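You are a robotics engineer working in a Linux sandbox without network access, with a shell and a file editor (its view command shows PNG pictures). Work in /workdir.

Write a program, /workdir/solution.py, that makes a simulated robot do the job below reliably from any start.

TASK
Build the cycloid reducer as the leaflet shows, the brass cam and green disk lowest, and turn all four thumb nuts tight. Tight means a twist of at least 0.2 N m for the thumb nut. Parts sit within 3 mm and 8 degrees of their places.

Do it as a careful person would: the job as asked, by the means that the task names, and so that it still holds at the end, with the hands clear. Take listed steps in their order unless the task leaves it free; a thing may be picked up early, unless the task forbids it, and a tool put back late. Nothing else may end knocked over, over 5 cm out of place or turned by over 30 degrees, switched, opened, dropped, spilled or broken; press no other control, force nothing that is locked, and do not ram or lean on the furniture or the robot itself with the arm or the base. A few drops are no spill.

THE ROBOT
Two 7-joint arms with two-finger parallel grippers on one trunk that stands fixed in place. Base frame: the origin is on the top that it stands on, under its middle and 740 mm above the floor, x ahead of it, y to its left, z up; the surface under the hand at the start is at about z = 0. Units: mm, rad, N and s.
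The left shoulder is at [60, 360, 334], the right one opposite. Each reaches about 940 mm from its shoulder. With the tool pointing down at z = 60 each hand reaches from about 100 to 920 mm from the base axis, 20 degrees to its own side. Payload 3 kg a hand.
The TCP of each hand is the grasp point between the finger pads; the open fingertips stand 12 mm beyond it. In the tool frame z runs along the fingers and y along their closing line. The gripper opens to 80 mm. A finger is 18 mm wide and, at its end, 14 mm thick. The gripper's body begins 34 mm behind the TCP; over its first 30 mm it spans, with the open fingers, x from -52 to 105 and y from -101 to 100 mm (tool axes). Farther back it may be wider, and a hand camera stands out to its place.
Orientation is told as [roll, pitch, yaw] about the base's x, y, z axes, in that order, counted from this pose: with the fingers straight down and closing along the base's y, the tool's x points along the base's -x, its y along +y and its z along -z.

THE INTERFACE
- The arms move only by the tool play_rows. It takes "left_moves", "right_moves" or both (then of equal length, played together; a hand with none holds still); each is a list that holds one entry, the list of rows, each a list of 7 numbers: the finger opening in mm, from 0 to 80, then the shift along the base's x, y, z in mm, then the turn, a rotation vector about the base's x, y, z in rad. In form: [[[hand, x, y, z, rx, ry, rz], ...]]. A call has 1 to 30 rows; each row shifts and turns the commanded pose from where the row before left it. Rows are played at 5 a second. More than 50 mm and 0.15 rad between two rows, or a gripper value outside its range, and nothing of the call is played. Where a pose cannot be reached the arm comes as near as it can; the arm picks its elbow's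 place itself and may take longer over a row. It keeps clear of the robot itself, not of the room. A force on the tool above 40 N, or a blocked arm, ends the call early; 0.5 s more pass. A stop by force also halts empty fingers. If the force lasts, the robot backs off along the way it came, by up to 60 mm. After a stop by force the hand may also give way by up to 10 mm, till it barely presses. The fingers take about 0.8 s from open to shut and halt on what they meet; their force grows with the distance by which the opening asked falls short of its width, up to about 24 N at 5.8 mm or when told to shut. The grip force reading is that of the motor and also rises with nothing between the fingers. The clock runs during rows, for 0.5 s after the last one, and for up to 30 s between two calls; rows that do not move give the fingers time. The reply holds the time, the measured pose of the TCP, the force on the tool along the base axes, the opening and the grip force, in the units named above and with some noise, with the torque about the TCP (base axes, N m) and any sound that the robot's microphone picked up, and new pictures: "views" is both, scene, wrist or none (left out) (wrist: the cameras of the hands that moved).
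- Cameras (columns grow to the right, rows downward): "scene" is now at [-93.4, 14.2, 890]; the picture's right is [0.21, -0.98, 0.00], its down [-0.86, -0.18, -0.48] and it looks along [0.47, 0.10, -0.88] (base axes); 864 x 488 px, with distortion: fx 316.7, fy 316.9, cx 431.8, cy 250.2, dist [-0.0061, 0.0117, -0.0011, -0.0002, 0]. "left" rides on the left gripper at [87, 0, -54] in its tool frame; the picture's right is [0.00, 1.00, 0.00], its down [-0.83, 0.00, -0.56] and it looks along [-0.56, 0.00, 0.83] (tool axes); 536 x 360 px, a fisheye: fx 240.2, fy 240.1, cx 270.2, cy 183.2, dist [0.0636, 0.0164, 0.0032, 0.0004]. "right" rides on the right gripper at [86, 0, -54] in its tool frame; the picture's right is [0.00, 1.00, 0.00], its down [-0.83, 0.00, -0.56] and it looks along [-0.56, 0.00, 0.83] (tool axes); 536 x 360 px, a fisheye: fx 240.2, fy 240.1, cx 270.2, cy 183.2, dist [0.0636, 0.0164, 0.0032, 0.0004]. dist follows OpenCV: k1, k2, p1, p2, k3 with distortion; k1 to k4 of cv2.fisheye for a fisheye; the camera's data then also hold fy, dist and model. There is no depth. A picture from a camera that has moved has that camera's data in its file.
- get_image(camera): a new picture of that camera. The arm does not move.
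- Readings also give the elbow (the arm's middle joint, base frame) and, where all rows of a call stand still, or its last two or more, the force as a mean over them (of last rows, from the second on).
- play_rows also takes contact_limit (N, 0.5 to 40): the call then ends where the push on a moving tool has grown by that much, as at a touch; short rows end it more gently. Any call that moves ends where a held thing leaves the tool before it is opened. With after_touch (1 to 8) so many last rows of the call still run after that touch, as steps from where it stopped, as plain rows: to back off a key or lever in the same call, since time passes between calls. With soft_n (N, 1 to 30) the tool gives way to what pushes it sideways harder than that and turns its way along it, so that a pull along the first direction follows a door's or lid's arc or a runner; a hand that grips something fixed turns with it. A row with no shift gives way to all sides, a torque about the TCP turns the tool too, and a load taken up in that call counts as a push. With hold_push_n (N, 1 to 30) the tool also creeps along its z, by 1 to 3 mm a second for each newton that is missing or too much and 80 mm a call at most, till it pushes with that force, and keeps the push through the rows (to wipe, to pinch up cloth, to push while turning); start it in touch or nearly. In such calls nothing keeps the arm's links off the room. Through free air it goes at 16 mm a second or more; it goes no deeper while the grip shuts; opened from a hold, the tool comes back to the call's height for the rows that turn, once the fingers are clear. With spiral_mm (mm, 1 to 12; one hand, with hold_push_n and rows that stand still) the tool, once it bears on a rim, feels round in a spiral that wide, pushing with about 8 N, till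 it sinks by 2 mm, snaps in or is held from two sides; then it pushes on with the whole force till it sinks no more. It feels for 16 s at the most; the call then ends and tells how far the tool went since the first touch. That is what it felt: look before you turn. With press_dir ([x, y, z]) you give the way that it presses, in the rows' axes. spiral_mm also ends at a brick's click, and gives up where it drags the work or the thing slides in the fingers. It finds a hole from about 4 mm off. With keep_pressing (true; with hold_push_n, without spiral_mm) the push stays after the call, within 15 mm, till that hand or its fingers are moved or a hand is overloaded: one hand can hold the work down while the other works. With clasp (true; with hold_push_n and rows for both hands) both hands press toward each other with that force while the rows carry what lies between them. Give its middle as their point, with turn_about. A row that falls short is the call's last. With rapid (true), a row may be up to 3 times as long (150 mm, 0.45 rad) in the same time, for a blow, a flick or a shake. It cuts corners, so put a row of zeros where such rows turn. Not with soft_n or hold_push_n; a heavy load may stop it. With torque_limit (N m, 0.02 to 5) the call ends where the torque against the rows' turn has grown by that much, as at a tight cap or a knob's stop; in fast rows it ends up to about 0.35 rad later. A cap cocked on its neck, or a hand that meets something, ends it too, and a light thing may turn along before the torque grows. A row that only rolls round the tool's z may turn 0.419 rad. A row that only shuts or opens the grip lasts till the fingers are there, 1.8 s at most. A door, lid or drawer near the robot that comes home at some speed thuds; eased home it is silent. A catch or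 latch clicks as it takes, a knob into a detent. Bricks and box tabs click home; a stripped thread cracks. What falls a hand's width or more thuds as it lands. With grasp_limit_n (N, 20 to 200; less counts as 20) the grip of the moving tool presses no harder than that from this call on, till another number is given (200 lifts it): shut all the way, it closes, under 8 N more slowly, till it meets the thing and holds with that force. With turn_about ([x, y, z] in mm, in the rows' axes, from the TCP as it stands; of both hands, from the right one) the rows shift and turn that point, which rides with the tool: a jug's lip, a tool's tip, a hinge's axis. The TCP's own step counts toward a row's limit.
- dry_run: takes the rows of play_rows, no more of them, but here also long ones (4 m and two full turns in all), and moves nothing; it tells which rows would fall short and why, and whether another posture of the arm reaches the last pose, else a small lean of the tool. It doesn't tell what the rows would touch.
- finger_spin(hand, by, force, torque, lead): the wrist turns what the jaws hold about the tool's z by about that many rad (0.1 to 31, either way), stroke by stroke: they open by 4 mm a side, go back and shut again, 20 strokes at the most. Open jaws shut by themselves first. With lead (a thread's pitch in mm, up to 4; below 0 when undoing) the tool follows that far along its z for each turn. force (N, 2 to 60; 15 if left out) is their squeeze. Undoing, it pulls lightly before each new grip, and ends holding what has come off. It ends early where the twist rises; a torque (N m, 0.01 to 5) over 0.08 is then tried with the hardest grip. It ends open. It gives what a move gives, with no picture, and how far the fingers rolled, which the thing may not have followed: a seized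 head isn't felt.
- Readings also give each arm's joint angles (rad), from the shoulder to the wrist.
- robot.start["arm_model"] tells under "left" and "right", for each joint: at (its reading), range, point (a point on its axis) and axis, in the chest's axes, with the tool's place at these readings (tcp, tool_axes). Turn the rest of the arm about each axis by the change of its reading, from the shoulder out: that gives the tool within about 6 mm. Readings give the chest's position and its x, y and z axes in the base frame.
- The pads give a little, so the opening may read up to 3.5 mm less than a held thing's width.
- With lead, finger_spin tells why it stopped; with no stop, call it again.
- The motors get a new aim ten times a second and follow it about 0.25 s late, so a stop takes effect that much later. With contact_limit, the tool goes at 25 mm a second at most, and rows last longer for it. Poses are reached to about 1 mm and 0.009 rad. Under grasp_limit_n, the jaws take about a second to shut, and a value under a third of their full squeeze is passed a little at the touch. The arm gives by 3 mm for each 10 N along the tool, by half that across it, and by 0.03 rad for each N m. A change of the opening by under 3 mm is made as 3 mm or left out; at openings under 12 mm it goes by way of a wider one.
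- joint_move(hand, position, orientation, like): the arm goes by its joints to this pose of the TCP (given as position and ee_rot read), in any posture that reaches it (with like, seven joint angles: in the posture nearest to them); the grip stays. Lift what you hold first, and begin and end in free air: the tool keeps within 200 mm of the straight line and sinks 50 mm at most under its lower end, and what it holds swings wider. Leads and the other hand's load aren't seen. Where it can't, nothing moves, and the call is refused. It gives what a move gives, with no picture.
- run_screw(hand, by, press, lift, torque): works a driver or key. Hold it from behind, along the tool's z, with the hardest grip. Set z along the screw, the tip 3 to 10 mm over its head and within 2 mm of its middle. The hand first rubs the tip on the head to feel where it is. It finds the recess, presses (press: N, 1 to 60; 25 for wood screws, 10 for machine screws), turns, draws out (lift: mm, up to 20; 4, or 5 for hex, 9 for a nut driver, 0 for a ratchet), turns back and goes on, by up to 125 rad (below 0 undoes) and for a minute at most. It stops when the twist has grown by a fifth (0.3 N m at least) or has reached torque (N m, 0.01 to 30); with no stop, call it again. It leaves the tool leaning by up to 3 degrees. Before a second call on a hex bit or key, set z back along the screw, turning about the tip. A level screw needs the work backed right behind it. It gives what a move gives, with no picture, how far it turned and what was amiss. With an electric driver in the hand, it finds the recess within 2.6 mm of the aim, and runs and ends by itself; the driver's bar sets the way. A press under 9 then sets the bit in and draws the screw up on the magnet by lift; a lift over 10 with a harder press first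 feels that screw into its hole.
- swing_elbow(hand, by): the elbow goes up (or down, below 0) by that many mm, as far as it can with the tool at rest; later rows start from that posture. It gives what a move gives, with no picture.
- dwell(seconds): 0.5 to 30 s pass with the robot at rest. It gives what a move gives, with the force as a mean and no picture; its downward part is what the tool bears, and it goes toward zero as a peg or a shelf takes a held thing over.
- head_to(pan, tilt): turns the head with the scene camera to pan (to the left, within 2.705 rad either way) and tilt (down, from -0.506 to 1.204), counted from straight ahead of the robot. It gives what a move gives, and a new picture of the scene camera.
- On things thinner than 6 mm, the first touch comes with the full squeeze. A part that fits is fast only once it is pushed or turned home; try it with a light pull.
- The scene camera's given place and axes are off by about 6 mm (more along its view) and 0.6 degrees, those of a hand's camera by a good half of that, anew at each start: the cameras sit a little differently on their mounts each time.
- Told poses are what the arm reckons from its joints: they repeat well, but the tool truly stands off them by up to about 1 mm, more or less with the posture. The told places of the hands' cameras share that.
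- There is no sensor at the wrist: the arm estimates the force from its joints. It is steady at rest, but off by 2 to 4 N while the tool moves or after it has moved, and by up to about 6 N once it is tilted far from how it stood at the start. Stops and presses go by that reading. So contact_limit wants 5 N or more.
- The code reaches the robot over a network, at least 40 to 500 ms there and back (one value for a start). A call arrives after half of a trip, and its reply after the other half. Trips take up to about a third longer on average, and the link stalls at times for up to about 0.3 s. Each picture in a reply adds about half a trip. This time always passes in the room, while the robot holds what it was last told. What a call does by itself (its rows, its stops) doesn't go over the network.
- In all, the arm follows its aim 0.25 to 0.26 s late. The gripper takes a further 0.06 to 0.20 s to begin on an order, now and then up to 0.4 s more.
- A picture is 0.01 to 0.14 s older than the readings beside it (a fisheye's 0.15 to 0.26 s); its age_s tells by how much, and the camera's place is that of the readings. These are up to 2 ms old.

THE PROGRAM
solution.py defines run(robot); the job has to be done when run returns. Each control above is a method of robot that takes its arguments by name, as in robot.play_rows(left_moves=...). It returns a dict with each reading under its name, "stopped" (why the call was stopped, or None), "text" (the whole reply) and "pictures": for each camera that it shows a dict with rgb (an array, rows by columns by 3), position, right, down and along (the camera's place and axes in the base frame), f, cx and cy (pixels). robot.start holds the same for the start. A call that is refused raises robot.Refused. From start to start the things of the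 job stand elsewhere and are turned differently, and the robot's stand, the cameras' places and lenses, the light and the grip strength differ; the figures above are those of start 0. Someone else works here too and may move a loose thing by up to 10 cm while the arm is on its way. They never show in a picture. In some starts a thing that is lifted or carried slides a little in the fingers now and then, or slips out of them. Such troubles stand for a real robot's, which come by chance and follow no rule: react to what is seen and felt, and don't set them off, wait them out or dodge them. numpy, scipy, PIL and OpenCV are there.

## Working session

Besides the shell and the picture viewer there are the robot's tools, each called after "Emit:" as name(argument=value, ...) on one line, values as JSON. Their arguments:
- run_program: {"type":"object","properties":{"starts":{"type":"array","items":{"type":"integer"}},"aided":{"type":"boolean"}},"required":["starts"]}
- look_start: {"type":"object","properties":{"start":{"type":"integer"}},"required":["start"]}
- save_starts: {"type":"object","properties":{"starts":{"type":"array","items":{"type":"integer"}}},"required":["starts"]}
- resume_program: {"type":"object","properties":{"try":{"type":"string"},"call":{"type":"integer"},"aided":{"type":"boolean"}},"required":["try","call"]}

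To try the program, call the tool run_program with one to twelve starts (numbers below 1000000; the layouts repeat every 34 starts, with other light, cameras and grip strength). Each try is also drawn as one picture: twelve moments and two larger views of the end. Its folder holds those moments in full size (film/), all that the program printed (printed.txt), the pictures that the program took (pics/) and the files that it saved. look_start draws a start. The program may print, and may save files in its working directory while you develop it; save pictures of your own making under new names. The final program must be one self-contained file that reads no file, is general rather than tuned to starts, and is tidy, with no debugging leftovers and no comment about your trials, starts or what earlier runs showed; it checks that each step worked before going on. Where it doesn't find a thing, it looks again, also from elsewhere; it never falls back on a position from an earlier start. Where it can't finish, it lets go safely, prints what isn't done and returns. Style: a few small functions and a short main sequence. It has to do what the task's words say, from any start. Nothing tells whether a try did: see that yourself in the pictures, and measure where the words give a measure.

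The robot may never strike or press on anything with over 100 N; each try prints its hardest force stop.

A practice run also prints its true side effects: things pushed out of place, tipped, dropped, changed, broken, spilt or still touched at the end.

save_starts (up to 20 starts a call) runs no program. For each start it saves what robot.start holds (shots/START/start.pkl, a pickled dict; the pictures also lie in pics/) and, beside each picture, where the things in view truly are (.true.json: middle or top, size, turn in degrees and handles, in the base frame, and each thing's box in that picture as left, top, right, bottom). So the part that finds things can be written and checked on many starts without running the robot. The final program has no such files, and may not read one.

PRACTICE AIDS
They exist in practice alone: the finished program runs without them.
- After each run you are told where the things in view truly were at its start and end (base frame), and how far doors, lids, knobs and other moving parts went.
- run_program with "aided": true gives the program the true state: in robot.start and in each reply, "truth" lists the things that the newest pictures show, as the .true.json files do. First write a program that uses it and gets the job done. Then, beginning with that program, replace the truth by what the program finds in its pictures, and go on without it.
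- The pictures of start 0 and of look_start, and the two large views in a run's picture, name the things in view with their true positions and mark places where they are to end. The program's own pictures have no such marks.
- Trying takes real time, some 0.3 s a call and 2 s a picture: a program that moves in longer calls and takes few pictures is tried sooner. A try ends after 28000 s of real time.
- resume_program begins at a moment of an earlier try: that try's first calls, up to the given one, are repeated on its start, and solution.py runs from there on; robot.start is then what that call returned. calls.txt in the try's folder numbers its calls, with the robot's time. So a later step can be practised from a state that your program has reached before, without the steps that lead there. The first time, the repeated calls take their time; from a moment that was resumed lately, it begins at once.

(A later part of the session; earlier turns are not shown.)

View /workdir/pics/sheet0.png

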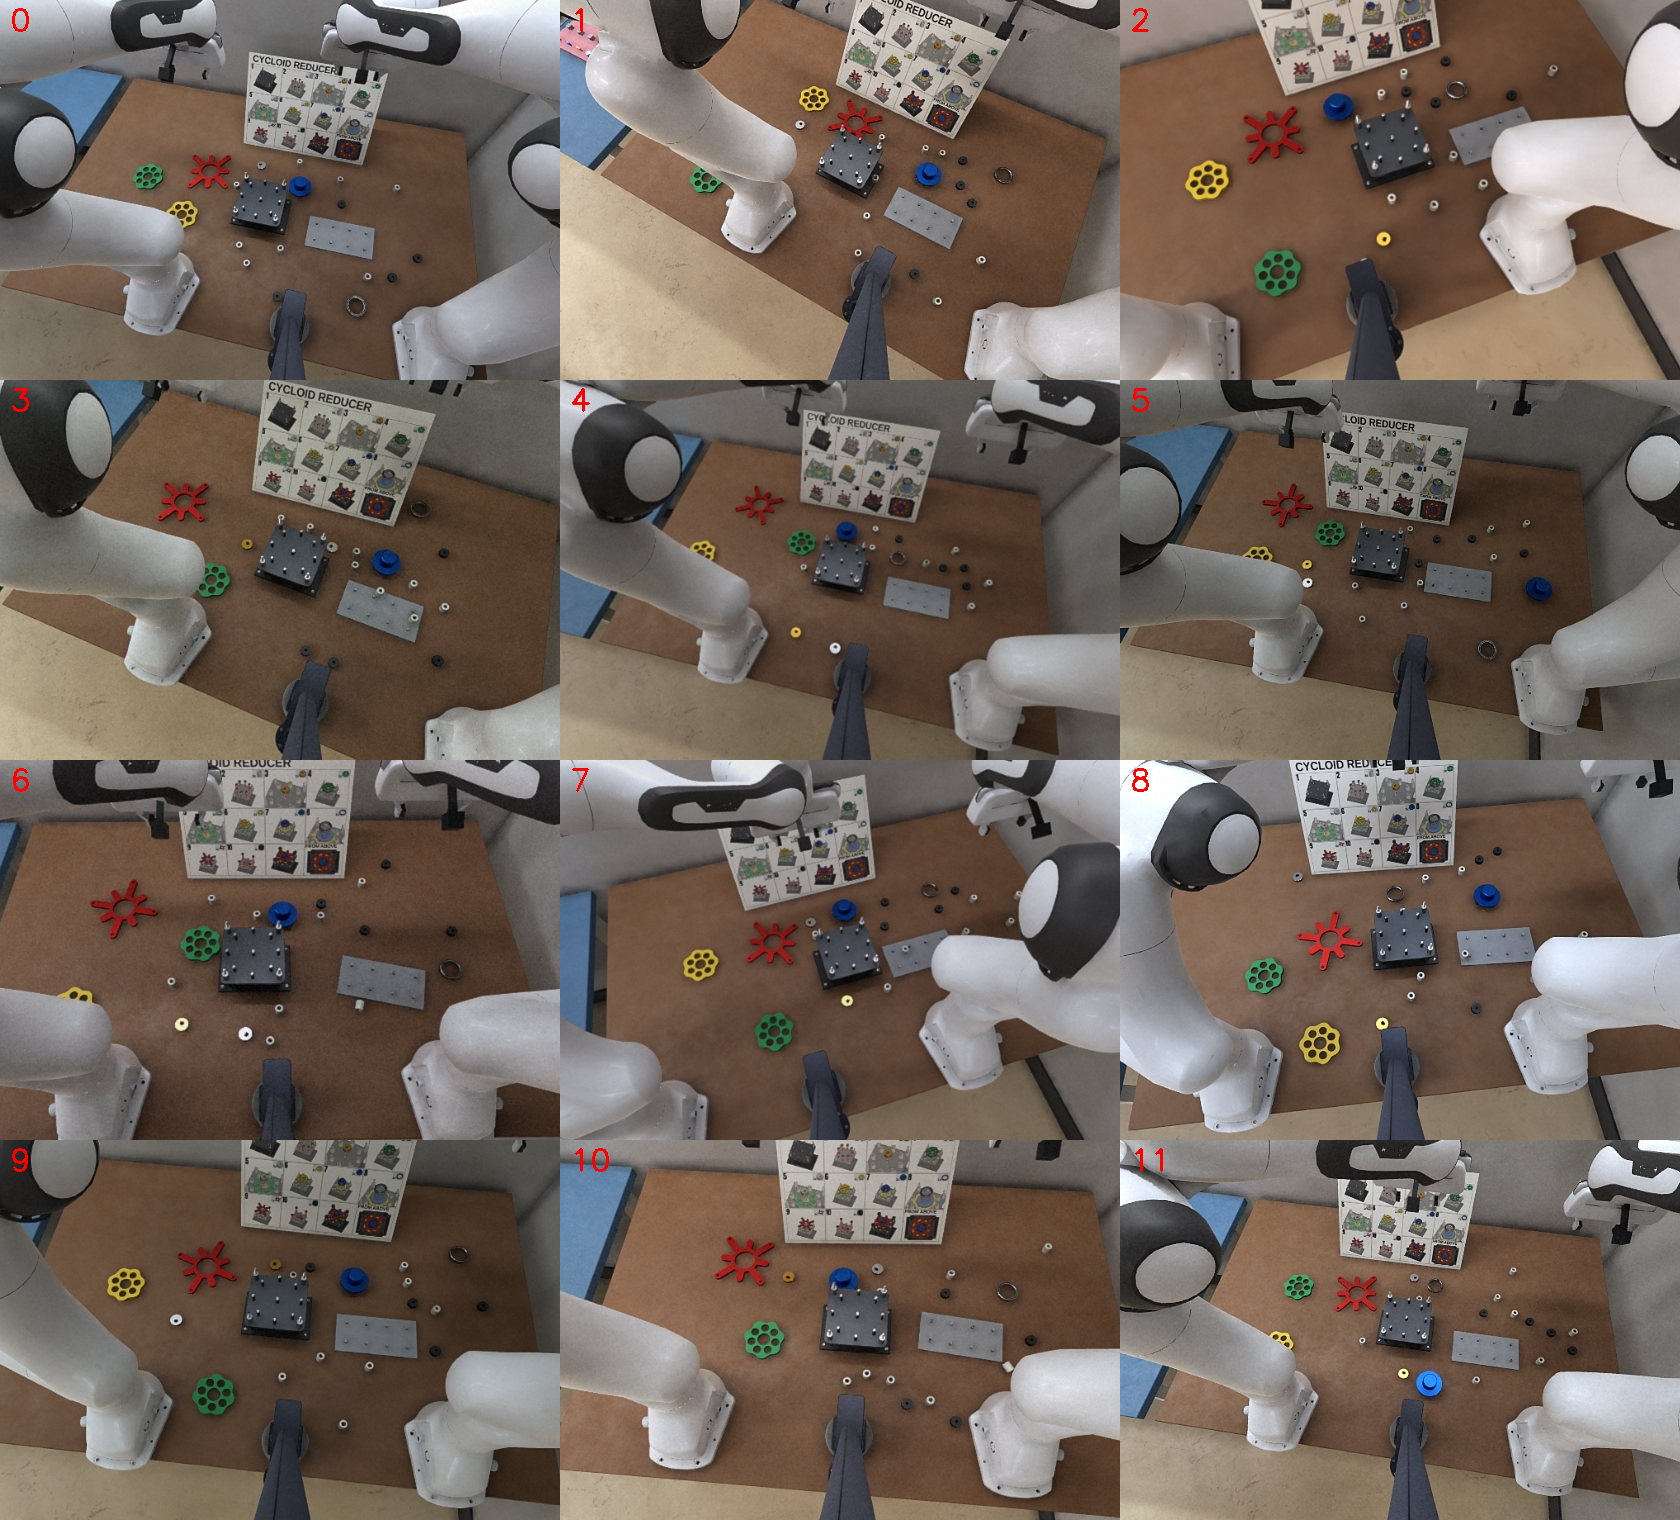

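```bash
mkdir -p /workdir/dev; cd /workdir; cat > dev/cam.py <<'EOF'
import numpy as np, cv2, json
def load(p):
    c=json.load(open(p.replace('.png','.json')))
    c['rgb']=cv2.imread(p)[:,:,::-1].copy()
    for k in ('position','right','down','along','dist'): c[k]=np.array(c[k],float)
    return c
def axes(c): return np.array([c['right'],c['down'],c['along']],float)
def project(c,P):
    P=np.asarray(P,float); q=(P-c['position'])@axes(c).T
    d=c['dist']
    if c['model']=='fisheye':
        r=np.hypot(q[...,0],q[...,1])+1e-9; t=np.arctan2(r,q[...,2]); t2=t*t
        s=t*(1+t2*(d[0]+t2*(d[1]+t2*(d[2]+t2*d[3]))))/r
        x,y=q[...,0]*s,q[...,1]*s
    else:
        a,b=q[...,0]/q[...,2],q[...,1]/q[...,2]; r2=a*a+b*b
        k=1+r2*(d[0]+r2*(d[1]+r2*d[4]))
        x=a*k+2*d[2]*a*b+d[3]*(r2+2*a*a); y=b*k+d[2]*(r2+2*b*b)+2*d[3]*a*b
    return np.stack([c['f']*x+c['cx'],c['fy']*y+c['cy']],-1)
def ray(c,uv):
    uv=np.asarray(uv,float).reshape(-1,1,2)
    K=np.array([[c['f'],0,c['cx']],[0,c['fy'],c['cy']],[0,0,1]])
    if c['model']=='fisheye': n=cv2.fisheye.undistortPoints(uv,K,np.array(c['dist'],float))
    else: n=cv2.undistortPoints(uv,K,np.array(c['dist'],float))
    n=n.reshape(-1,2); d=np.c_[n,np.ones(len(n))]@axes(c)
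    return d/np.linalg.norm(d,axis=1,keepdims=True)
def onz(c,uv,z):
    d=ray(c,uv); return c['position']+d*((z-c['position'][2])/d[:,2])[:,None]
def triang(cs,uvs):
    A=np.zeros((3,3));b=np.zeros(3)
    for c,uv in zip(cs,uvs):
        d=ray(c,uv)[0];M=np.eye(3)-np.outer(d,d);A+=M;b+=M@c['position']
    return np.linalg.solve(A,b)
def ortho(c,cen,z,half,res):
    n=int(2*half/res); g=(np.arange(n)-(n-1)/2)*res
    X=cen[0]-g[:,None]+0*g[None,:]; Y=cen[1]-g[None,:]+0*g[:,None]
    uv=project(c,np.stack([X,Y,0*X+z],-1)).astype(np.float32)
    return cv2.remap(c['rgb'],uv[...,0],uv[...,1],cv2.INTER_CUBIC)
EOF
python3 -c "
import sys; sys.path.insert(0,'dev')
from cam import *
s=load('shots/0/pics/000_scene.png'); r=load('shots/0/pics/000_right.png'); l=load('shots/0/pics/000_left.png')
print(onz(s,[[397,203],[528,218]],0))
print(triang([s,r,l],[[401,113],[500,254],[201,313]]))
print(onz(r,[[440,78],[212,77]],0))
print(onz(s,[[413,262]],50), onz(s,[[492,303]],5))
"
```

```text
[[ 5.43727677e+02  2.74746914e+02 -1.13686838e-13]
 [ 5.75595998e+02 -1.77063126e+02  0.00000000e+00]]
[706.23656055 277.35369045 256.83035701]
[[ 5.31446557e+02  2.65879346e+02 -5.68434189e-14]
 [ 5.51855199e+02 -1.45716345e+02  0.00000000e+00]]
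[[307.71858213 157.02448457  50.        ]] [[247.20162611 -92.93724543   5.        ]]
```

```bash
cd /workdir; cat > dev/mv.py <<'EOF'
import numpy as np, cv2
from scipy.spatial.transform import Rotation as Rot
class Arm:
    def __init__(s,robot,side):
        s.r=robot; s.side=side; s.last=robot.start; s.g=80
    def pos(s): return np.array(s.last[s.side+'_position'],float)
    def rot(s): return Rot.from_euler('xyz',s.last[s.side+'_ee_rot'])
    def go(s,p,rpy=None,g=None,step=40,views=None,hold=1,**kw):
        if g is not None: s.g=g
        R=s.rot() if rpy is None else Rot.from_euler('xyz',rpy)
        d=np.array(p,float)-s.pos(); w=(R*s.rot().inv()).as_rotvec()
        n=int(max(1,np.ceil(np.linalg.norm(d)/step),np.ceil(np.linalg.norm(w)/0.14)))
        rows=[[s.g,*(d/n),*(w/n)] for _ in range(n)]+[[s.g,0,0,0,0,0,0]]*hold
        rows=[[float(v) for v in r] for r in rows]
        while rows:
            k=dict(kw)
            if views and len(rows)<=30: k['views']=views
            s.last=s.r.play_rows(**{s.side+'_moves':[rows[:30]]},**k); rows=rows[30:]
            if s.last['stopped']: print('STOP',s.last['stopped']); break
        return s.last
EOF
cat dev/mv.py > solution.py; cat >> solution.py <<'EOF'
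def run(robot):
    R=Arm(robot,'right'); L=Arm(robot,'left')
    o=L.go([350,520,350]); print(o['text'])
    R.last=o
    bl=np.array([533,268,0.]); br=np.array([555,-150,0.]); up=np.array([706,277,257.])-bl
    ex=br-bl; n=np.cross(ex,up); n/=np.linalg.norm(n); print(n)
    rot=[0,-0.38,0.05]
    Rm=Rot.from_euler('xyz',rot).as_matrix()@np.diag([-1,1,-1])
    R.go([480,-48,380],rot)
    for v in (0.72,0.42,0.2):
        for u in (0.125,0.375,0.625,0.875):
            c=bl+u*ex+v*up+n*135
            p=c-Rm@np.array([86,0,-54])
            o=R.go(p,rot,views='wrist',hold=2)
            print(p,o['right_position'])
    R.go([480,-48,250],[0,0,0])
    for p,yaw in (([330,157,220],0),([330,157,140],0),([310,157,140],1.57),([310,157,140],-1.2),([270,-93,120],0)):
        o=R.go(p,[0,0,yaw],views='wrist',hold=2)
        print(o['text'])
EOF
```

```text
(no output)
```

Emit:
run_program(starts=[0], aided=true)

```text
start 0: the program ran to its end; ended at 43 s after 20 calls; force stops 0; side effects: none; picture: runs/004_start0/film.png
truly, at the start (base frame, mm): ring roller middle [474.0, -75.0, 11.0], turned -143.0 degrees; ring roller middle [381.0, 250.0, 11.0], turned 65.0 degrees; ring roller middle [483.0, -258.0, 11.0], turned 158.0 degrees; ring roller middle [174.0, -188.0, 11.0], turned 86.0 degrees; ring roller middle [186.0, 186.0, 11.0], turned -83.0 degrees; ring roller middle [138.0, 151.0, 11.0], turned 52.0 degrees; ring roller middle [202.0, 67.0, 11.0], turned -37.0 degrees; ring roller middle [514.0, 67.0, 11.0], turned 7.0 degrees; brass cam middle [202.0, 590.0, 5.0], turned 43.0 degrees; lobed disk middle [354.0, 548.0, 4.0], turned -170.0 degrees; steel cam middle [478.0, 193.0, 5.0], turned 58.0 degrees; lobed disk middle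 [247.0, 388.0, 4.0], turned -9.0 degrees; output flange middle [418.0, 49.0, 25.0], turned 168.0 degrees; ball bearing middle [91.0, -165.0, 6.0], turned -36.0 degrees; spider cover middle [419.0, 356.0, 4.0], turned -168.0 degrees; thumb nut middle [262.0, -329.0, 6.0], turned -37.0 degrees
truly, at the end (base frame, mm): ring roller middle [474.0, -75.0, 11.0], turned -143.0 degrees; ring roller middle [381.0, 250.0, 11.0], turned 65.0 degrees; ring roller middle [483.0, -258.0, 11.0], turned 158.0 degrees; ring roller middle [174.0, -188.0, 11.0], turned 86.0 degrees; ring roller middle [186.0, 186.0, 11.0], turned -83.0 degrees; ring roller middle [138.0, 151.0, 11.0], turned 52.0 degrees; ring roller middle [202.0, 67.0, 11.0], turned -37.0 degrees; ring roller middle [514.0, 67.0, 11.0], turned 7.0 degrees; brass cam middle [202.0, 590.0, 5.0], turned 43.0 degrees; lobed disk middle [354.0, 548.0, 4.0], turned -170.0 degrees; steel cam middle [478.0, 193.0, 5.0], turned 58.0 degrees; lobed disk middle [247.0, 388.0, 4.0], turned -9.0 degrees; output flange middle [418.0, 49.0, 25.0], turned 168.0 degrees; ball bearing middle [91.0, -165.0, 6.0], turned -36.0 degrees; spider cover middle [419.0, 356.0, 4.0], turned -168.0 degrees; thumb nut middle [262.0, -329.0, 6.0], turned -37.0 degrees
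5, -1.14, -0.37]
left_moment: [0.06, 0.16, -0.05]
left_gripper_width: 79.9
left_finger_force: 0.0
left_joint angles: [-0.223, -0.731, -0.248, 2.669, -0.178, 1.194, -0.344]
left_elbow: [-92.0, 346.1, 623.2]
right_position: [309.5, 156.4, 140.1]
right_ee_rot: [0.0, 0.001, 1.569]
right_contact_force: [1.0, -0.2, -0.6]
right_mean force: [0.72, -0.17, -0.56]
right_moment: [-0.01, 0.14, -0.01]
right_gripper_width: 79.9
right_finger_force: 0.1
right_joint angles: [0.37, 0.485, 0.761, 2.112, -0.504, 0.731, -0.11]
right_elbow: [225.9, -234.1, 586.0]
right joints allow a turn about the tool's z of: [2.443, -3.84]
chest position: [0.1, -0.1, 333.9]
chest axes: [[1.0, 0.0, 0.0], [0.0, 1.0, 0.0], [0.0, 0.0, 1.0]]
head pan, tilt: [0.211, 1.068]
t: 40.6
left_position: [350.0, 519.8, 349.9]
left_ee_rot: [0.002, -0.002, 0.0]
left_contact_force: [1.1, -1.2, -0.4]
left_mean force: [1.18, -1.1, -0.37]
left_moment: [0.09, 0.14, -0.05]
left_gripper_width: 79.9
left_finger_force: 0.1
left_joint angles: [-0.223, -0.733, -0.248, 2.669, -0.178, 1.194, -0.344]
left_elbow: [-93.0, 346.0, 623.1]
right_position: [309.4, 156.6, 140.3]
right_ee_rot: [-0.002, -0.002, -1.198]
right_contact_force: [0.5, -1.0, -0.3]
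right_mean force: [0.87, -1.03, -0.47]
right_moment: [0.06, 0.0, -0.03]
right_gripper_width: 79.9
right_finger_force: 0.1
right_joint angles: [1.71, 0.426, -0.595, 2.121, 0.37, 0.696, 2.066]
right_elbow: [79.1, -162.2, 593.0]
right joints allow a turn about the tool's z of: [0.349, -6.283]
chest position: [0.1, -0.1, 333.9]
chest axes: [[1.0, 0.0, 0.0], [0.0, 1.0, 0.0], [0.0, 0.0, 1.0]]
head pan, tilt: [0.211, 1.068]
t: 43.4
left_position: [350.1, 519.7, 350.0]
left_ee_rot: [0.002, -0.002, 0.0]
left_contact_force: [1.0, -1.1, -0.3]
left_mean force: [1.07, -1.13, -0.38]
left_moment: [0.06, 0.11, -0.07]
left_gripper_width: 79.9
left_finger_force: 0.0
left_joint angles: [-0.223, -0.731, -0.248, 2.669, -0.178, 1.194, -0.344]
left_elbow: [-92.2, 346.1, 623.1]
right_position: [269.7, -92.3, 119.3]
right_ee_rot: [0.005, 0.0, -0.001]
right_contact_force: [-0.3, 0.5, 0.4]
right_mean force: [-0.02, 0.35, 0.37]
right_moment: [0.0, 0.02, -0.03]
right_gripper_width: 79.9
right_finger_force: 0.0
right_joint angles: [1.482, -0.155, -0.648, 2.913, -0.257, 0.36, 1.082]
right_elbow: [111.1, -347.9, 656.0]
right joints allow a turn about the tool's z of: [1.047, -5.411]
chest position: [0.1, -0.1, 333.9]
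chest axes: [[1.0, 0.0, 0.0], [0.0, 1.0, 0.0], [0.0, 0.0, 1.0]]
head pan, tilt: [0.211, 1.068]
```

```bash
cd /workdir; ls runs/004_start0 runs/004_start0/pics; head -30 runs/004_start0/printed.txt; cat runs/004_start0/calls.txt | cut -c1-150; python3 -c "
import cv2,glob,numpy as np
fs=sorted(glob.glob('runs/004_start0/pics/*right.png'))
print(fs)
ims=[cv2.rotate(cv2.imread(f),cv2.ROTATE_180) for f in fs]
ims=ims[-17:]
cv2.imwrite('pics/leaf.png',np.vstack([np.hstack(ims[i*4:i*4+4]) for i in range(3)]))
"
```

```text
runs/004_start0:
calls.txt
film
film.png
pics
printed.txt
solution.py

runs/004_start0/pics:
000_left.json
000_left.png
000_right.json
000_right.png
000_scene.json
000_scene.png
003_right.json
003_right.png
005_right.json
005_right.png
006_right.json
006_right.png
007_right.json
007_right.png
008_right.json
008_right.png
010_right.json
010_right.png
011_right.json
011_right.png
012_right.json
012_right.png
013_right.json
013_right.png
015_right.json
015_right.png
016_right.json
016_right.png
017_right.json
017_right.png
020_right.json
020_right.png
021_right.json
021_right.png
022_right.json
022_right.png
024_right.json
024_right.png
026_right.json
026_right.png
t: 2.0
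left_position: [349.8, 520.5, 349.9]
left_ee_rot: [0.0, -0.002, 0.0]
left_contact_force: [1.0, -1.0, -0.5]
left_moment: [0.06, 0.04, 0.08]
left_gripper_width: 79.9
left_finger_force: 0.0
left_joint angles: [-0.223, -0.731, -0.25, 2.669, -0.178, 1.192, -0.344]
left_elbow: [-92.8, 346.1, 623.0]
right_position: [575.0, -48.2, 356.3]
right_ee_rot: [0.0, 0.0, 0.0]
right_contact_force: [-1.0, -0.1, -1.2]
right_moment: [-0.1, -0.04, -0.06]
right_gripper_width: 79.9
right_finger_force: 0.0
right_joint angles: [0.461, 0.147, 0.087, 1.819, -0.014, 1.176, 0.553]
right_elbow: [170.8, -296.9, 635.0]
left joints allow a turn about the tool's z of: [4.189, -3.491]
chest position: [0.1, -0.1, 333.9]
chest axes: [[1.0, 0.0001, 0.0], [-0.0001, 1.0, 0.0], [0.0, 0.0, 1.0]]
head pan, tilt: [0.211, 1.068]
[-0.8280631  -0.04358227  0.55893835]
[648.29150261 221.33905606 242.24794792] [649.2, 221.2, 243.0]
[653.79150261 116.83905606 242.24794792] [653.3, 116.1, 243.0]
[659.29150261  12.33905606 242.24794792] [659.5, 12.7, 241.3]
[664.79150261 -92.16094394 242.24794792] [665.0, -92.5, 242.3]
[596.39150261 218.63905606 165.14794792] [596.3, 219.4, 165.0]
[601.89150261 114.13905606 165.14794792] [601.8, 113.8, 164.7]
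[607.39150261   9.63905606 165.14794792] [607.9, 9.9, 165.1]
[612.89150261 -94.86094394 165.14794792] [612.7, -95.4, 164.5]
1 2.0 s play_rows
2 3.5 s play_rows
3 6.3 s play_rows
4 7.9 s play_rows
5 9.5 s play_rows
6 11.1 s play_rows
7 13.9 s play_rows
8 15.5 s play_rows
9 17.1 s play_rows
10 18.7 s play_rows
11 21.5 s play_rows
12 23.1 s play_rows
13 24.7 s play_rows
14 26.4 s play_rows
15 28.1 s play_rows
16 30.5 s play_rows
17 32.1 s play_rows
18 35.6 s play_rows
19 40.6 s play_rows
20 43.4 s play_rows
['runs/004_start0/pics/000_right.png', 'runs/004_start0/pics/003_right.png', 'runs/004_start0/pics/005_right.png', 'runs/004_start0/pics/006_right.png', 'runs/004_start0/pics/007_right.png', 'runs/004_start0/pics/008_right.png', 'runs/004_start0/pics/010_right.png', 'runs/004_start0/pics/011_right.png', 'runs/004_start0/pics/012_right.png', 'runs/004_start0/pics/013_right.png', 'runs/004_start0/pics/015_right.png', 'runs/004_start0/pics/016_right.png', 'runs/004_start0/pics/017_right.png', 'runs/004_start0/pics/020_right.png', 'runs/004_start0/pics/021_right.png', 'runs/004_start0/pics/022_right.png', 'runs/004_start0/pics/024_right.png', 'runs/004_start0/pics/026_right.png']
```

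View /workdir/pics/leaf.png

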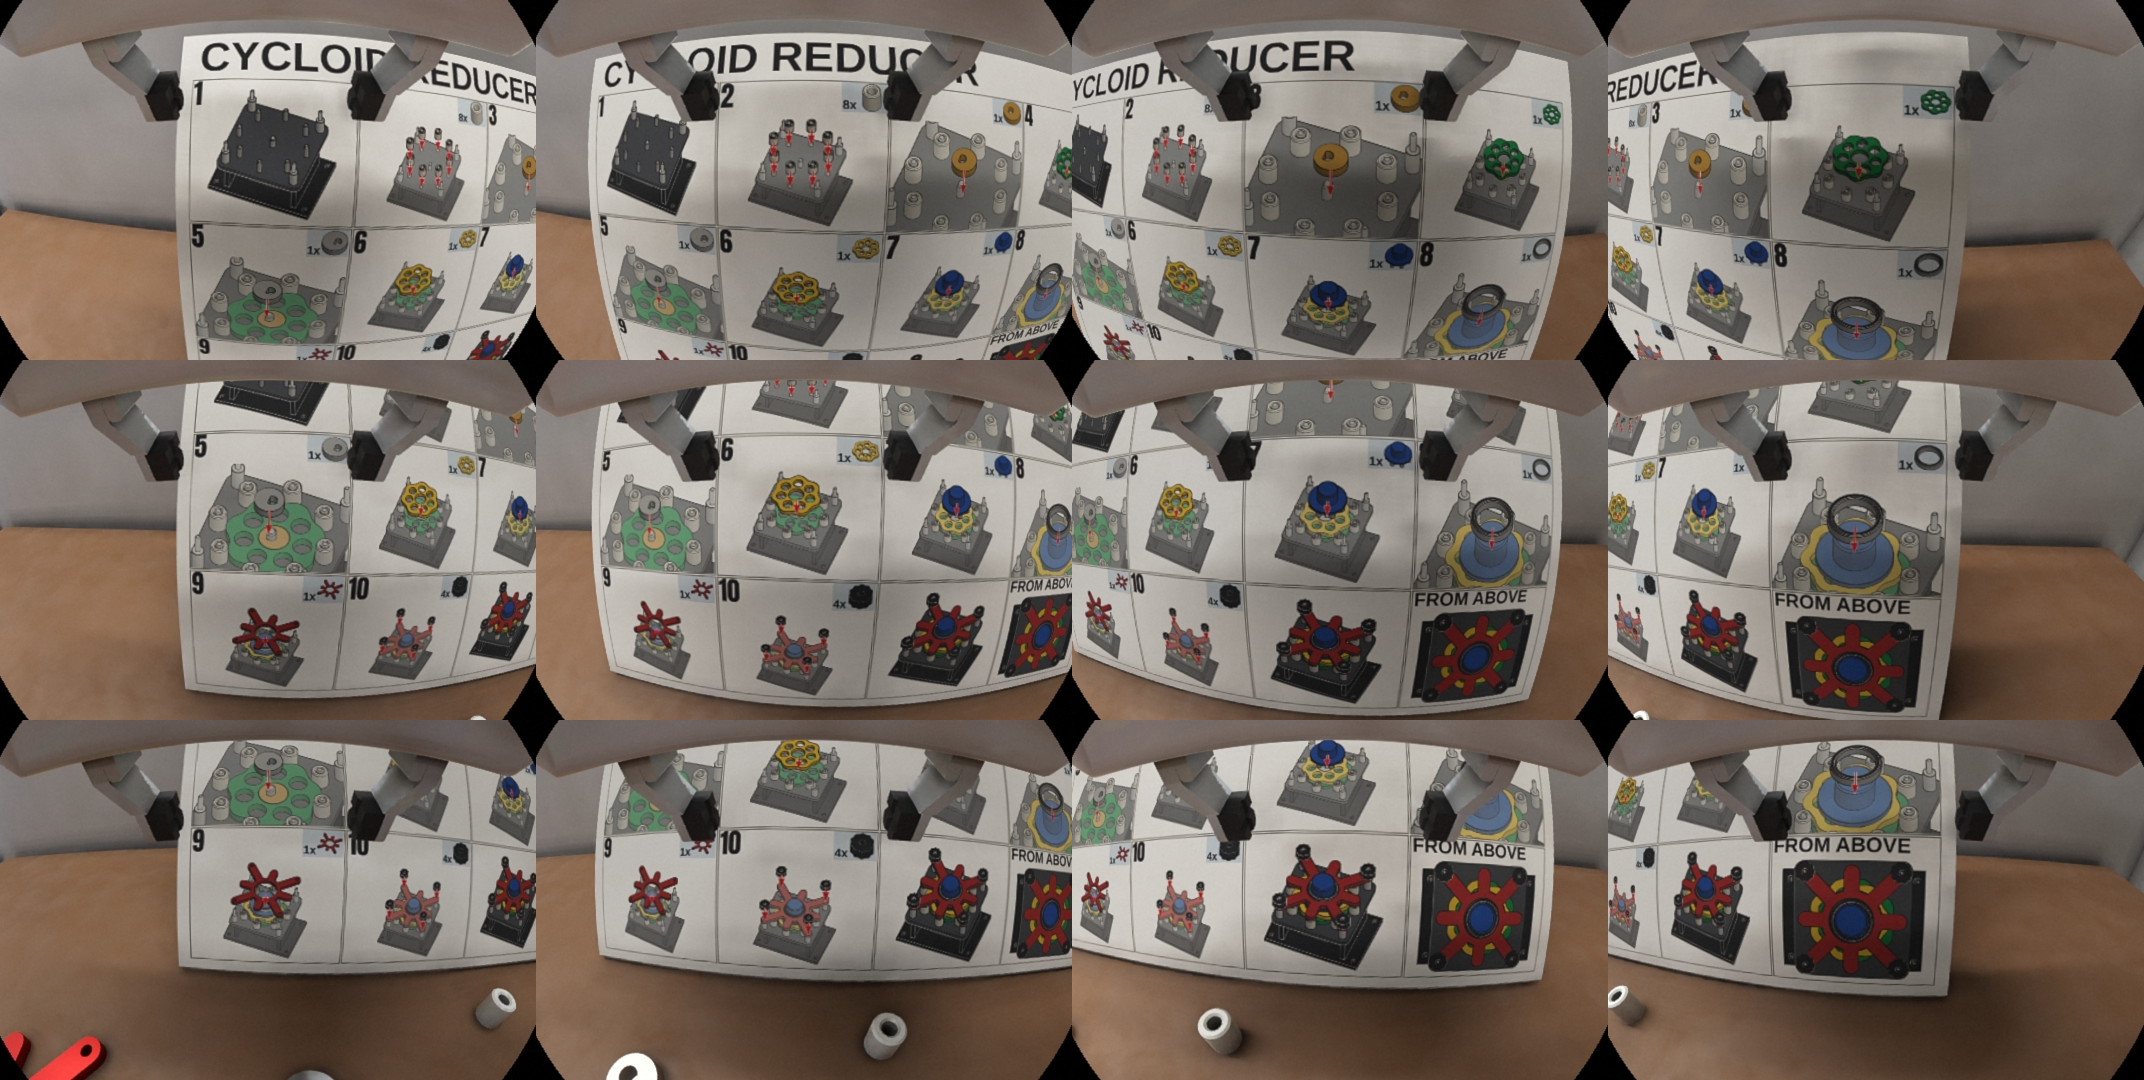

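```bash
cd /workdir; python3 -c "
import cv2,glob,numpy as np
def z(n,box,k=4):
    im=cv2.rotate(cv2.imread(f'runs/004_start0/pics/{n:03d}_right.png'),cv2.ROTATE_180)
    x,y=box
    im=im[y:y+170,x:x+200]
    return cv2.resize(np.clip(im*1.4,0,255).astype('uint8'),None,fx=k,fy=k,interpolation=cv2.INTER_CUBIC)
cv2.imwrite('pics/a.png',np.vstack([np.hstack([z(6,(165,75)),z(8,(175,65))]),np.hstack([z(16,(165,100)),z(13,(165,70))])]))
ims=[cv2.imread(f'runs/004_start0/pics/{n:03d}_right.png') for n in (20,21,22,24)]
cv2.imwrite('pics/b.png',cv2.resize(np.vstack([np.hstack(ims[:2]),np.hstack(ims[2:])]),None,fx=1.8,fy=1.8,interpolation=cv2.INTER_CUBIC))
"
```

```text
(no output)
```

View /workdir/pics/a.png

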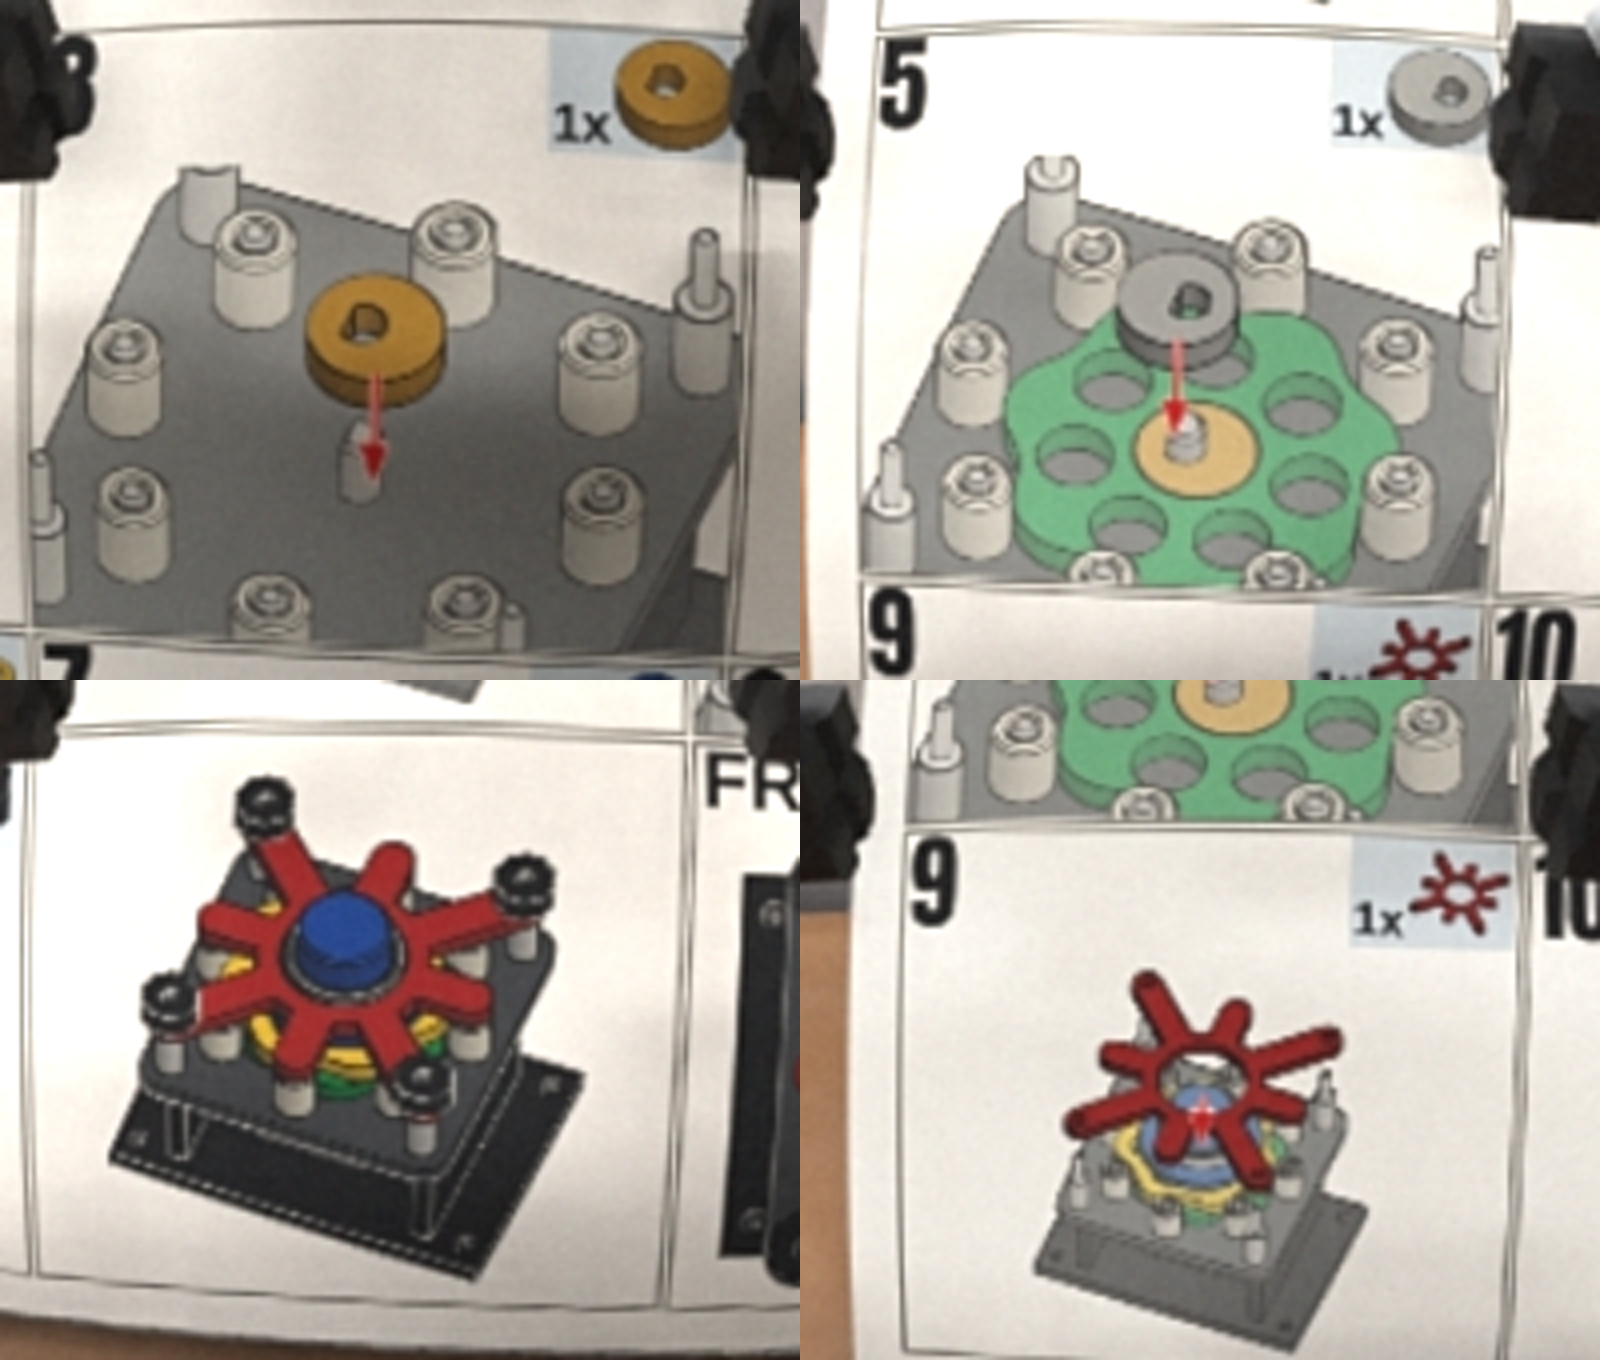

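View /workdir/pics/b.png

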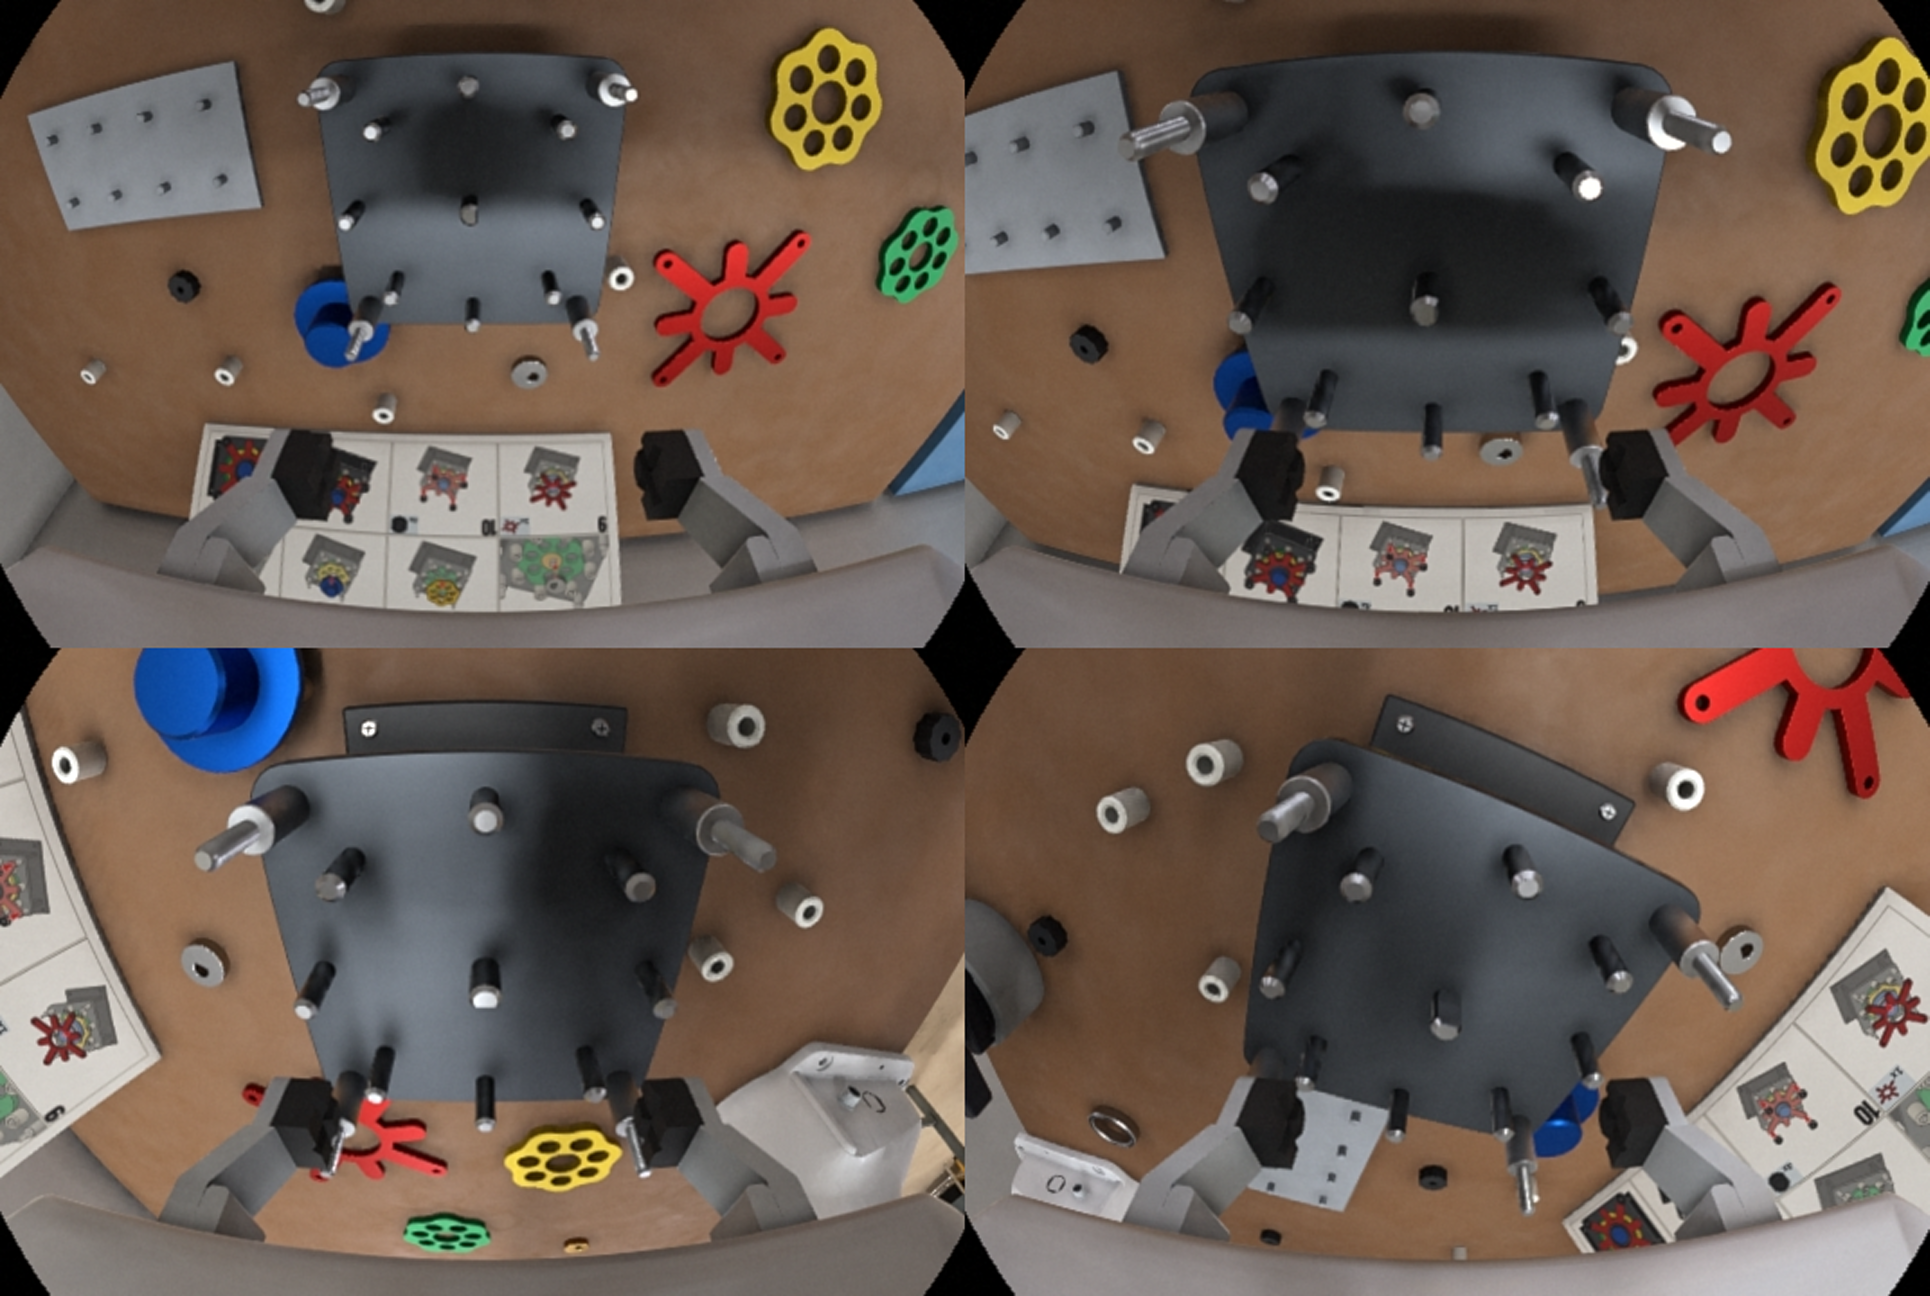

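```bash
cd /workdir; python3 -c "
import sys; sys.path.insert(0,'dev')
from cam import *
np.set_printoptions(precision=1,suppress=True)
A,B,C,D=[load(f'runs/004_start0/pics/{n:03d}_right.png') for n in (20,21,22,24)]
def t(a,b,c,d):
    cs=[];uv=[]
    for cam,p,o in ((A,a,(0,0)),(B,b,(965,0)),(C,c,(0,648)),(D,d,(965,648))):
        if p: cs.append(cam); uv.append((np.array(p)-o+.5)/1.8-.5)
    P=triang(cs,uv); return P,[np.round(project(c,P)-u,1) for c,u in zip(cs,uv)]
print('shaft',*t((469,215),(1425,306),(485,999),(1445,1022)))
print('stud near right',*t((304,100),(1130,151),(763,859),None))
print('stud near left',*t((631,95),(1722,142),(644,1174),(1268,831)))
print('shoulder',*t((619,92),(1673,125),None,(1299,808)))
print('pin',*t((468,87),(1421,110),(661,1007),(1273,984)))
print('pin',*t((372,132),(1264,187),(639,887),(1310,1077)))
print('pin',*t((567,130),(1588,188),(596,1092),(1356,886)))
print('pin',*t((345,222),(1240,321),(486,820),(1398,1134)))
print('pin base',*t((471,203),(1425,283),(485,970),(1446,1002)))
"
cat dev/mv.py > solution.py; cat >> solution.py <<'EOF'
def look(A,tgt,dist,yaw,pitch):
    # camera axis passes through tgt
    rot=Rot.from_euler('z',yaw)*Rot.from_euler('y',pitch)
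    Rm=rot.as_matrix()@np.diag([-1,1,-1])
    al=Rm@np.array([-0.56,0,0.83])
    p=np.array(tgt)-al*dist-Rm@np.array([86,0,-54])
    o=A.go(p,rot.as_euler('xyz'),views='wrist',hold=3)
    print(tgt,p.round(),o[A.side+'_position'])
    return o
def run(robot):
    R=Arm(robot,'right'); L=Arm(robot,'left')
    L.go([400,450,200])
    for tgt in ([354,548,9],[247,388,9],[419,356,8]):
        look(L,tgt,130,0,0.5)
        look(L,tgt,130,0.5,0.0)
    L.go([300,560,150],[0,0,0.7])
    look(L,[202,590,9],115,1.0,0.55)
    look(L,[202,590,9],115,1.5,0.0)
    L.go([400,400,220],[0,0,0])
    L.go([478,193,220],[0,0,0])
    look(L,[478,193,9],115,-1.3,0.5)
    look(L,[478,193,9],115,-1.3,0.1)
    L.go([478,193,220],[0,0,0])
    L.go([400,450,300],[0,0,0])
    R.last=L.last
    R.go([450,-48,220],[0,0,1.0])
    look(R,[418,49,25],150,1.5,0.3)
    look(R,[418,49,20],170,1.5,-0.4)
    R.go([400,-100,200],[0,0,1.0])
    R.go([330,-100,150],[0,0,0])
    look(R,[367,-88,12],115,0,0.5)
    look(R,[367,-88,12],115,0,0.0)
    look(R,[474,-75,22],115,0,0.5)
    look(R,[474,-75,22],115,0,0.0)
    look(R,[250,-93,10],150,0,0.0)
    R.go([250,-93,150],[0,0,1.5])
    look(R,[91,-165,12],120,2.2,0.3)
EOF
```

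```text
shaft [309.4 149.9  84.9] [array([1.4, 0. ]), array([1.1, 0.9]), array([ 1.3, -2.3]), array([-0. ,  1.6])]
stud near right [252.9  92.6 116.4] [array([0.8, 0.8]), array([-0.9, -1.2]), array([ 0.5, -0.5])]
stud near left [252.7 207.3 116.9] [array([0.2, 0.8]), array([-1.7, -0.4]), array([1. , 0.5]), array([ 0.6, -0.9])]
shoulder [252.5 207.3  98.2] [array([-1.1,  0.1]), array([ 1.5, -0.1]), array([ 0.2, -0.5])]
pin [253.4 150.1  91. ] [array([0.7, 0.9]), array([0.1, 0.3]), array([ 2. , -0.7]), array([ 0.6, -0.1])]
pin [270.2 110.1  90.1] [array([1.2, 0.7]), array([ 1.3, -0.4]), array([-1.2, -1.8]), array([-2.1,  1.2])]
pin [269.9 189.9  91.5] [array([0.3, 0.6]), array([-1. , -1.9]), array([-0.2,  0.6]), array([0.3, 0.1])]
pin [309.8  93.4  91.6] [array([1.1, 1.1]), array([-0.1, -0.1]), array([-0. , -1.3]), array([-1.3,  0.1])]
pin base [309.3 149.   70.9] [array([-0.1,  1.2]), array([0.8, 1. ]), array([ 1.5, -1. ]), array([-0.9, -0.7])]
```

Emit:
run_program(starts=[0], aided=true)

```text
start 0: the program ran to its end; ended at 66 s after 28 calls; force stops 1, the hardest at 40 N; side effects: none; picture: runs/005_start0/film.png
truly, at the start (base frame, mm): ring roller middle [474.0, -75.0, 11.0], turned -143.0 degrees; ring roller middle [381.0, 250.0, 11.0], turned 65.0 degrees; ring roller middle [483.0, -258.0, 11.0], turned 158.0 degrees; ring roller middle [174.0, -188.0, 11.0], turned 86.0 degrees; ring roller middle [186.0, 186.0, 11.0], turned -83.0 degrees; ring roller middle [138.0, 151.0, 11.0], turned 52.0 degrees; ring roller middle [202.0, 67.0, 11.0], turned -37.0 degrees; ring roller middle [514.0, 67.0, 11.0], turned 7.0 degrees; brass cam middle [202.0, 590.0, 5.0], turned 43.0 degrees; lobed disk middle [354.0, 548.0,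 4.0], turned -170.0 degrees; steel cam middle [478.0, 193.0, 5.0], turned 58.0 degrees; lobed disk middle [247.0, 388.0, 4.0], turned -9.0 degrees; output flange middle [418.0, 49.0, 25.0], turned 168.0 degrees; ball bearing middle [91.0, -165.0, 6.0], turned -36.0 degrees; spider cover middle [419.0, 356.0, 4.0], turned -168.0 degrees; thumb nut middle [262.0, -329.0, 6.0], turned -37.0 degrees
truly, at the end (base frame, mm): ring roller middle [474.0, -75.0, 11.0], turned -143.0 degrees; ring roller middle [381.0, 250.0, 11.0], turned 65.0 degrees; ring roller middle [483.0, -258.0, 11.0], turned 158.0 degrees; ring roller middle [174.0, -188.0, 11.0], turned 86.0 degrees; ring roller middle [138.0, 151.0, 11.0], turned 52.0 degrees; ring roller middle [202.0, 67.0, 11.0], turned -37.0 degrees; ring roller middle [514.0, 67.0, 11.0], turned 7.0 degrees; lobed disk middle [354.0, 548.0, 4.0], turned -170.0 degrees; steel cam middle [478.0, 193.0, 5.0], turned 58.0 degrees; output flange middle [418.0, 49.0, 25.0], turned 168.0 degrees; ball bearing middle [91.0, -165.0, 6.0], turned -36.0 degrees; spider cover middle [419.0, 356.0, 4.0], turned -168.0 degrees; thumb nut middle [262.0, -329.0, 6.0], turned -37.0 degrees; thumb nut middle [190.0, -259.0, 6.0], turned -10.0 degrees; thumb nut middle [69.0, 47.0, 6.0], turned 92.0 degrees; thumb nut middle [390.0, -91.0, 6.0], turned -178.0 degrees
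[354, 548, 9] [391. 548.  50.] [391.2, 548.2, 50.0]
[354, 548, 9] [366. 554.  63.] [366.4, 553.9, 63.1]
[247, 388, 9] [284. 388.  50.] [283.4, 388.1, 50.5]
[247, 388, 9] [259. 394.  63.] [268.6, 391.5, 58.0]
[419, 356, 8] [456. 356.  49.] [456.4, 356.5, 48.4]
[419, 356, 8] [431. 362.  62.] [430.6, 362.6, 63.4]
[202, 590, 9] [224. 624.  33.] [223.7, 623.8, 32.8]
[202, 590, 9] [204. 612.  50.] [203.2, 611.5, 50.2]
[478, 193, 9] [488. 156.  35.] [488.2, 156.7, 34.6]
[478, 193, 9] [485. 168.  48.] [485.1, 168.5, 48.2]
STOP stopped in row 7 (right hand): the force on the tool passed its limit at 40 N (the readings are from after the stop); the commanded pose is now the measured one
[418, 49, 25] [420.  72.  92.] [420.4, 66.4, 95.0]
[418, 49, 20] [415.   7.  97.] [415.3, 7.1, 97.1]
[367, -88, 12] [406. -88.  38.] [405.8, -87.3, 38.0]
[367, -88, 12] [389. -88.  53.] [388.3, -88.3, 54.4]
[474, -75, 22] [513. -75.  48.] [512.6, -75.6, 47.2]
[474, -75, 22] [496. -75.  63.] [496.3, -74.6, 64.1]
[250, -93, 10] [252. -93.  80.] [251.9, -93.3, 79.7]
[91, -165, 12] [  72. -140.   50.] [72.6, -139.8, 50.2]
```

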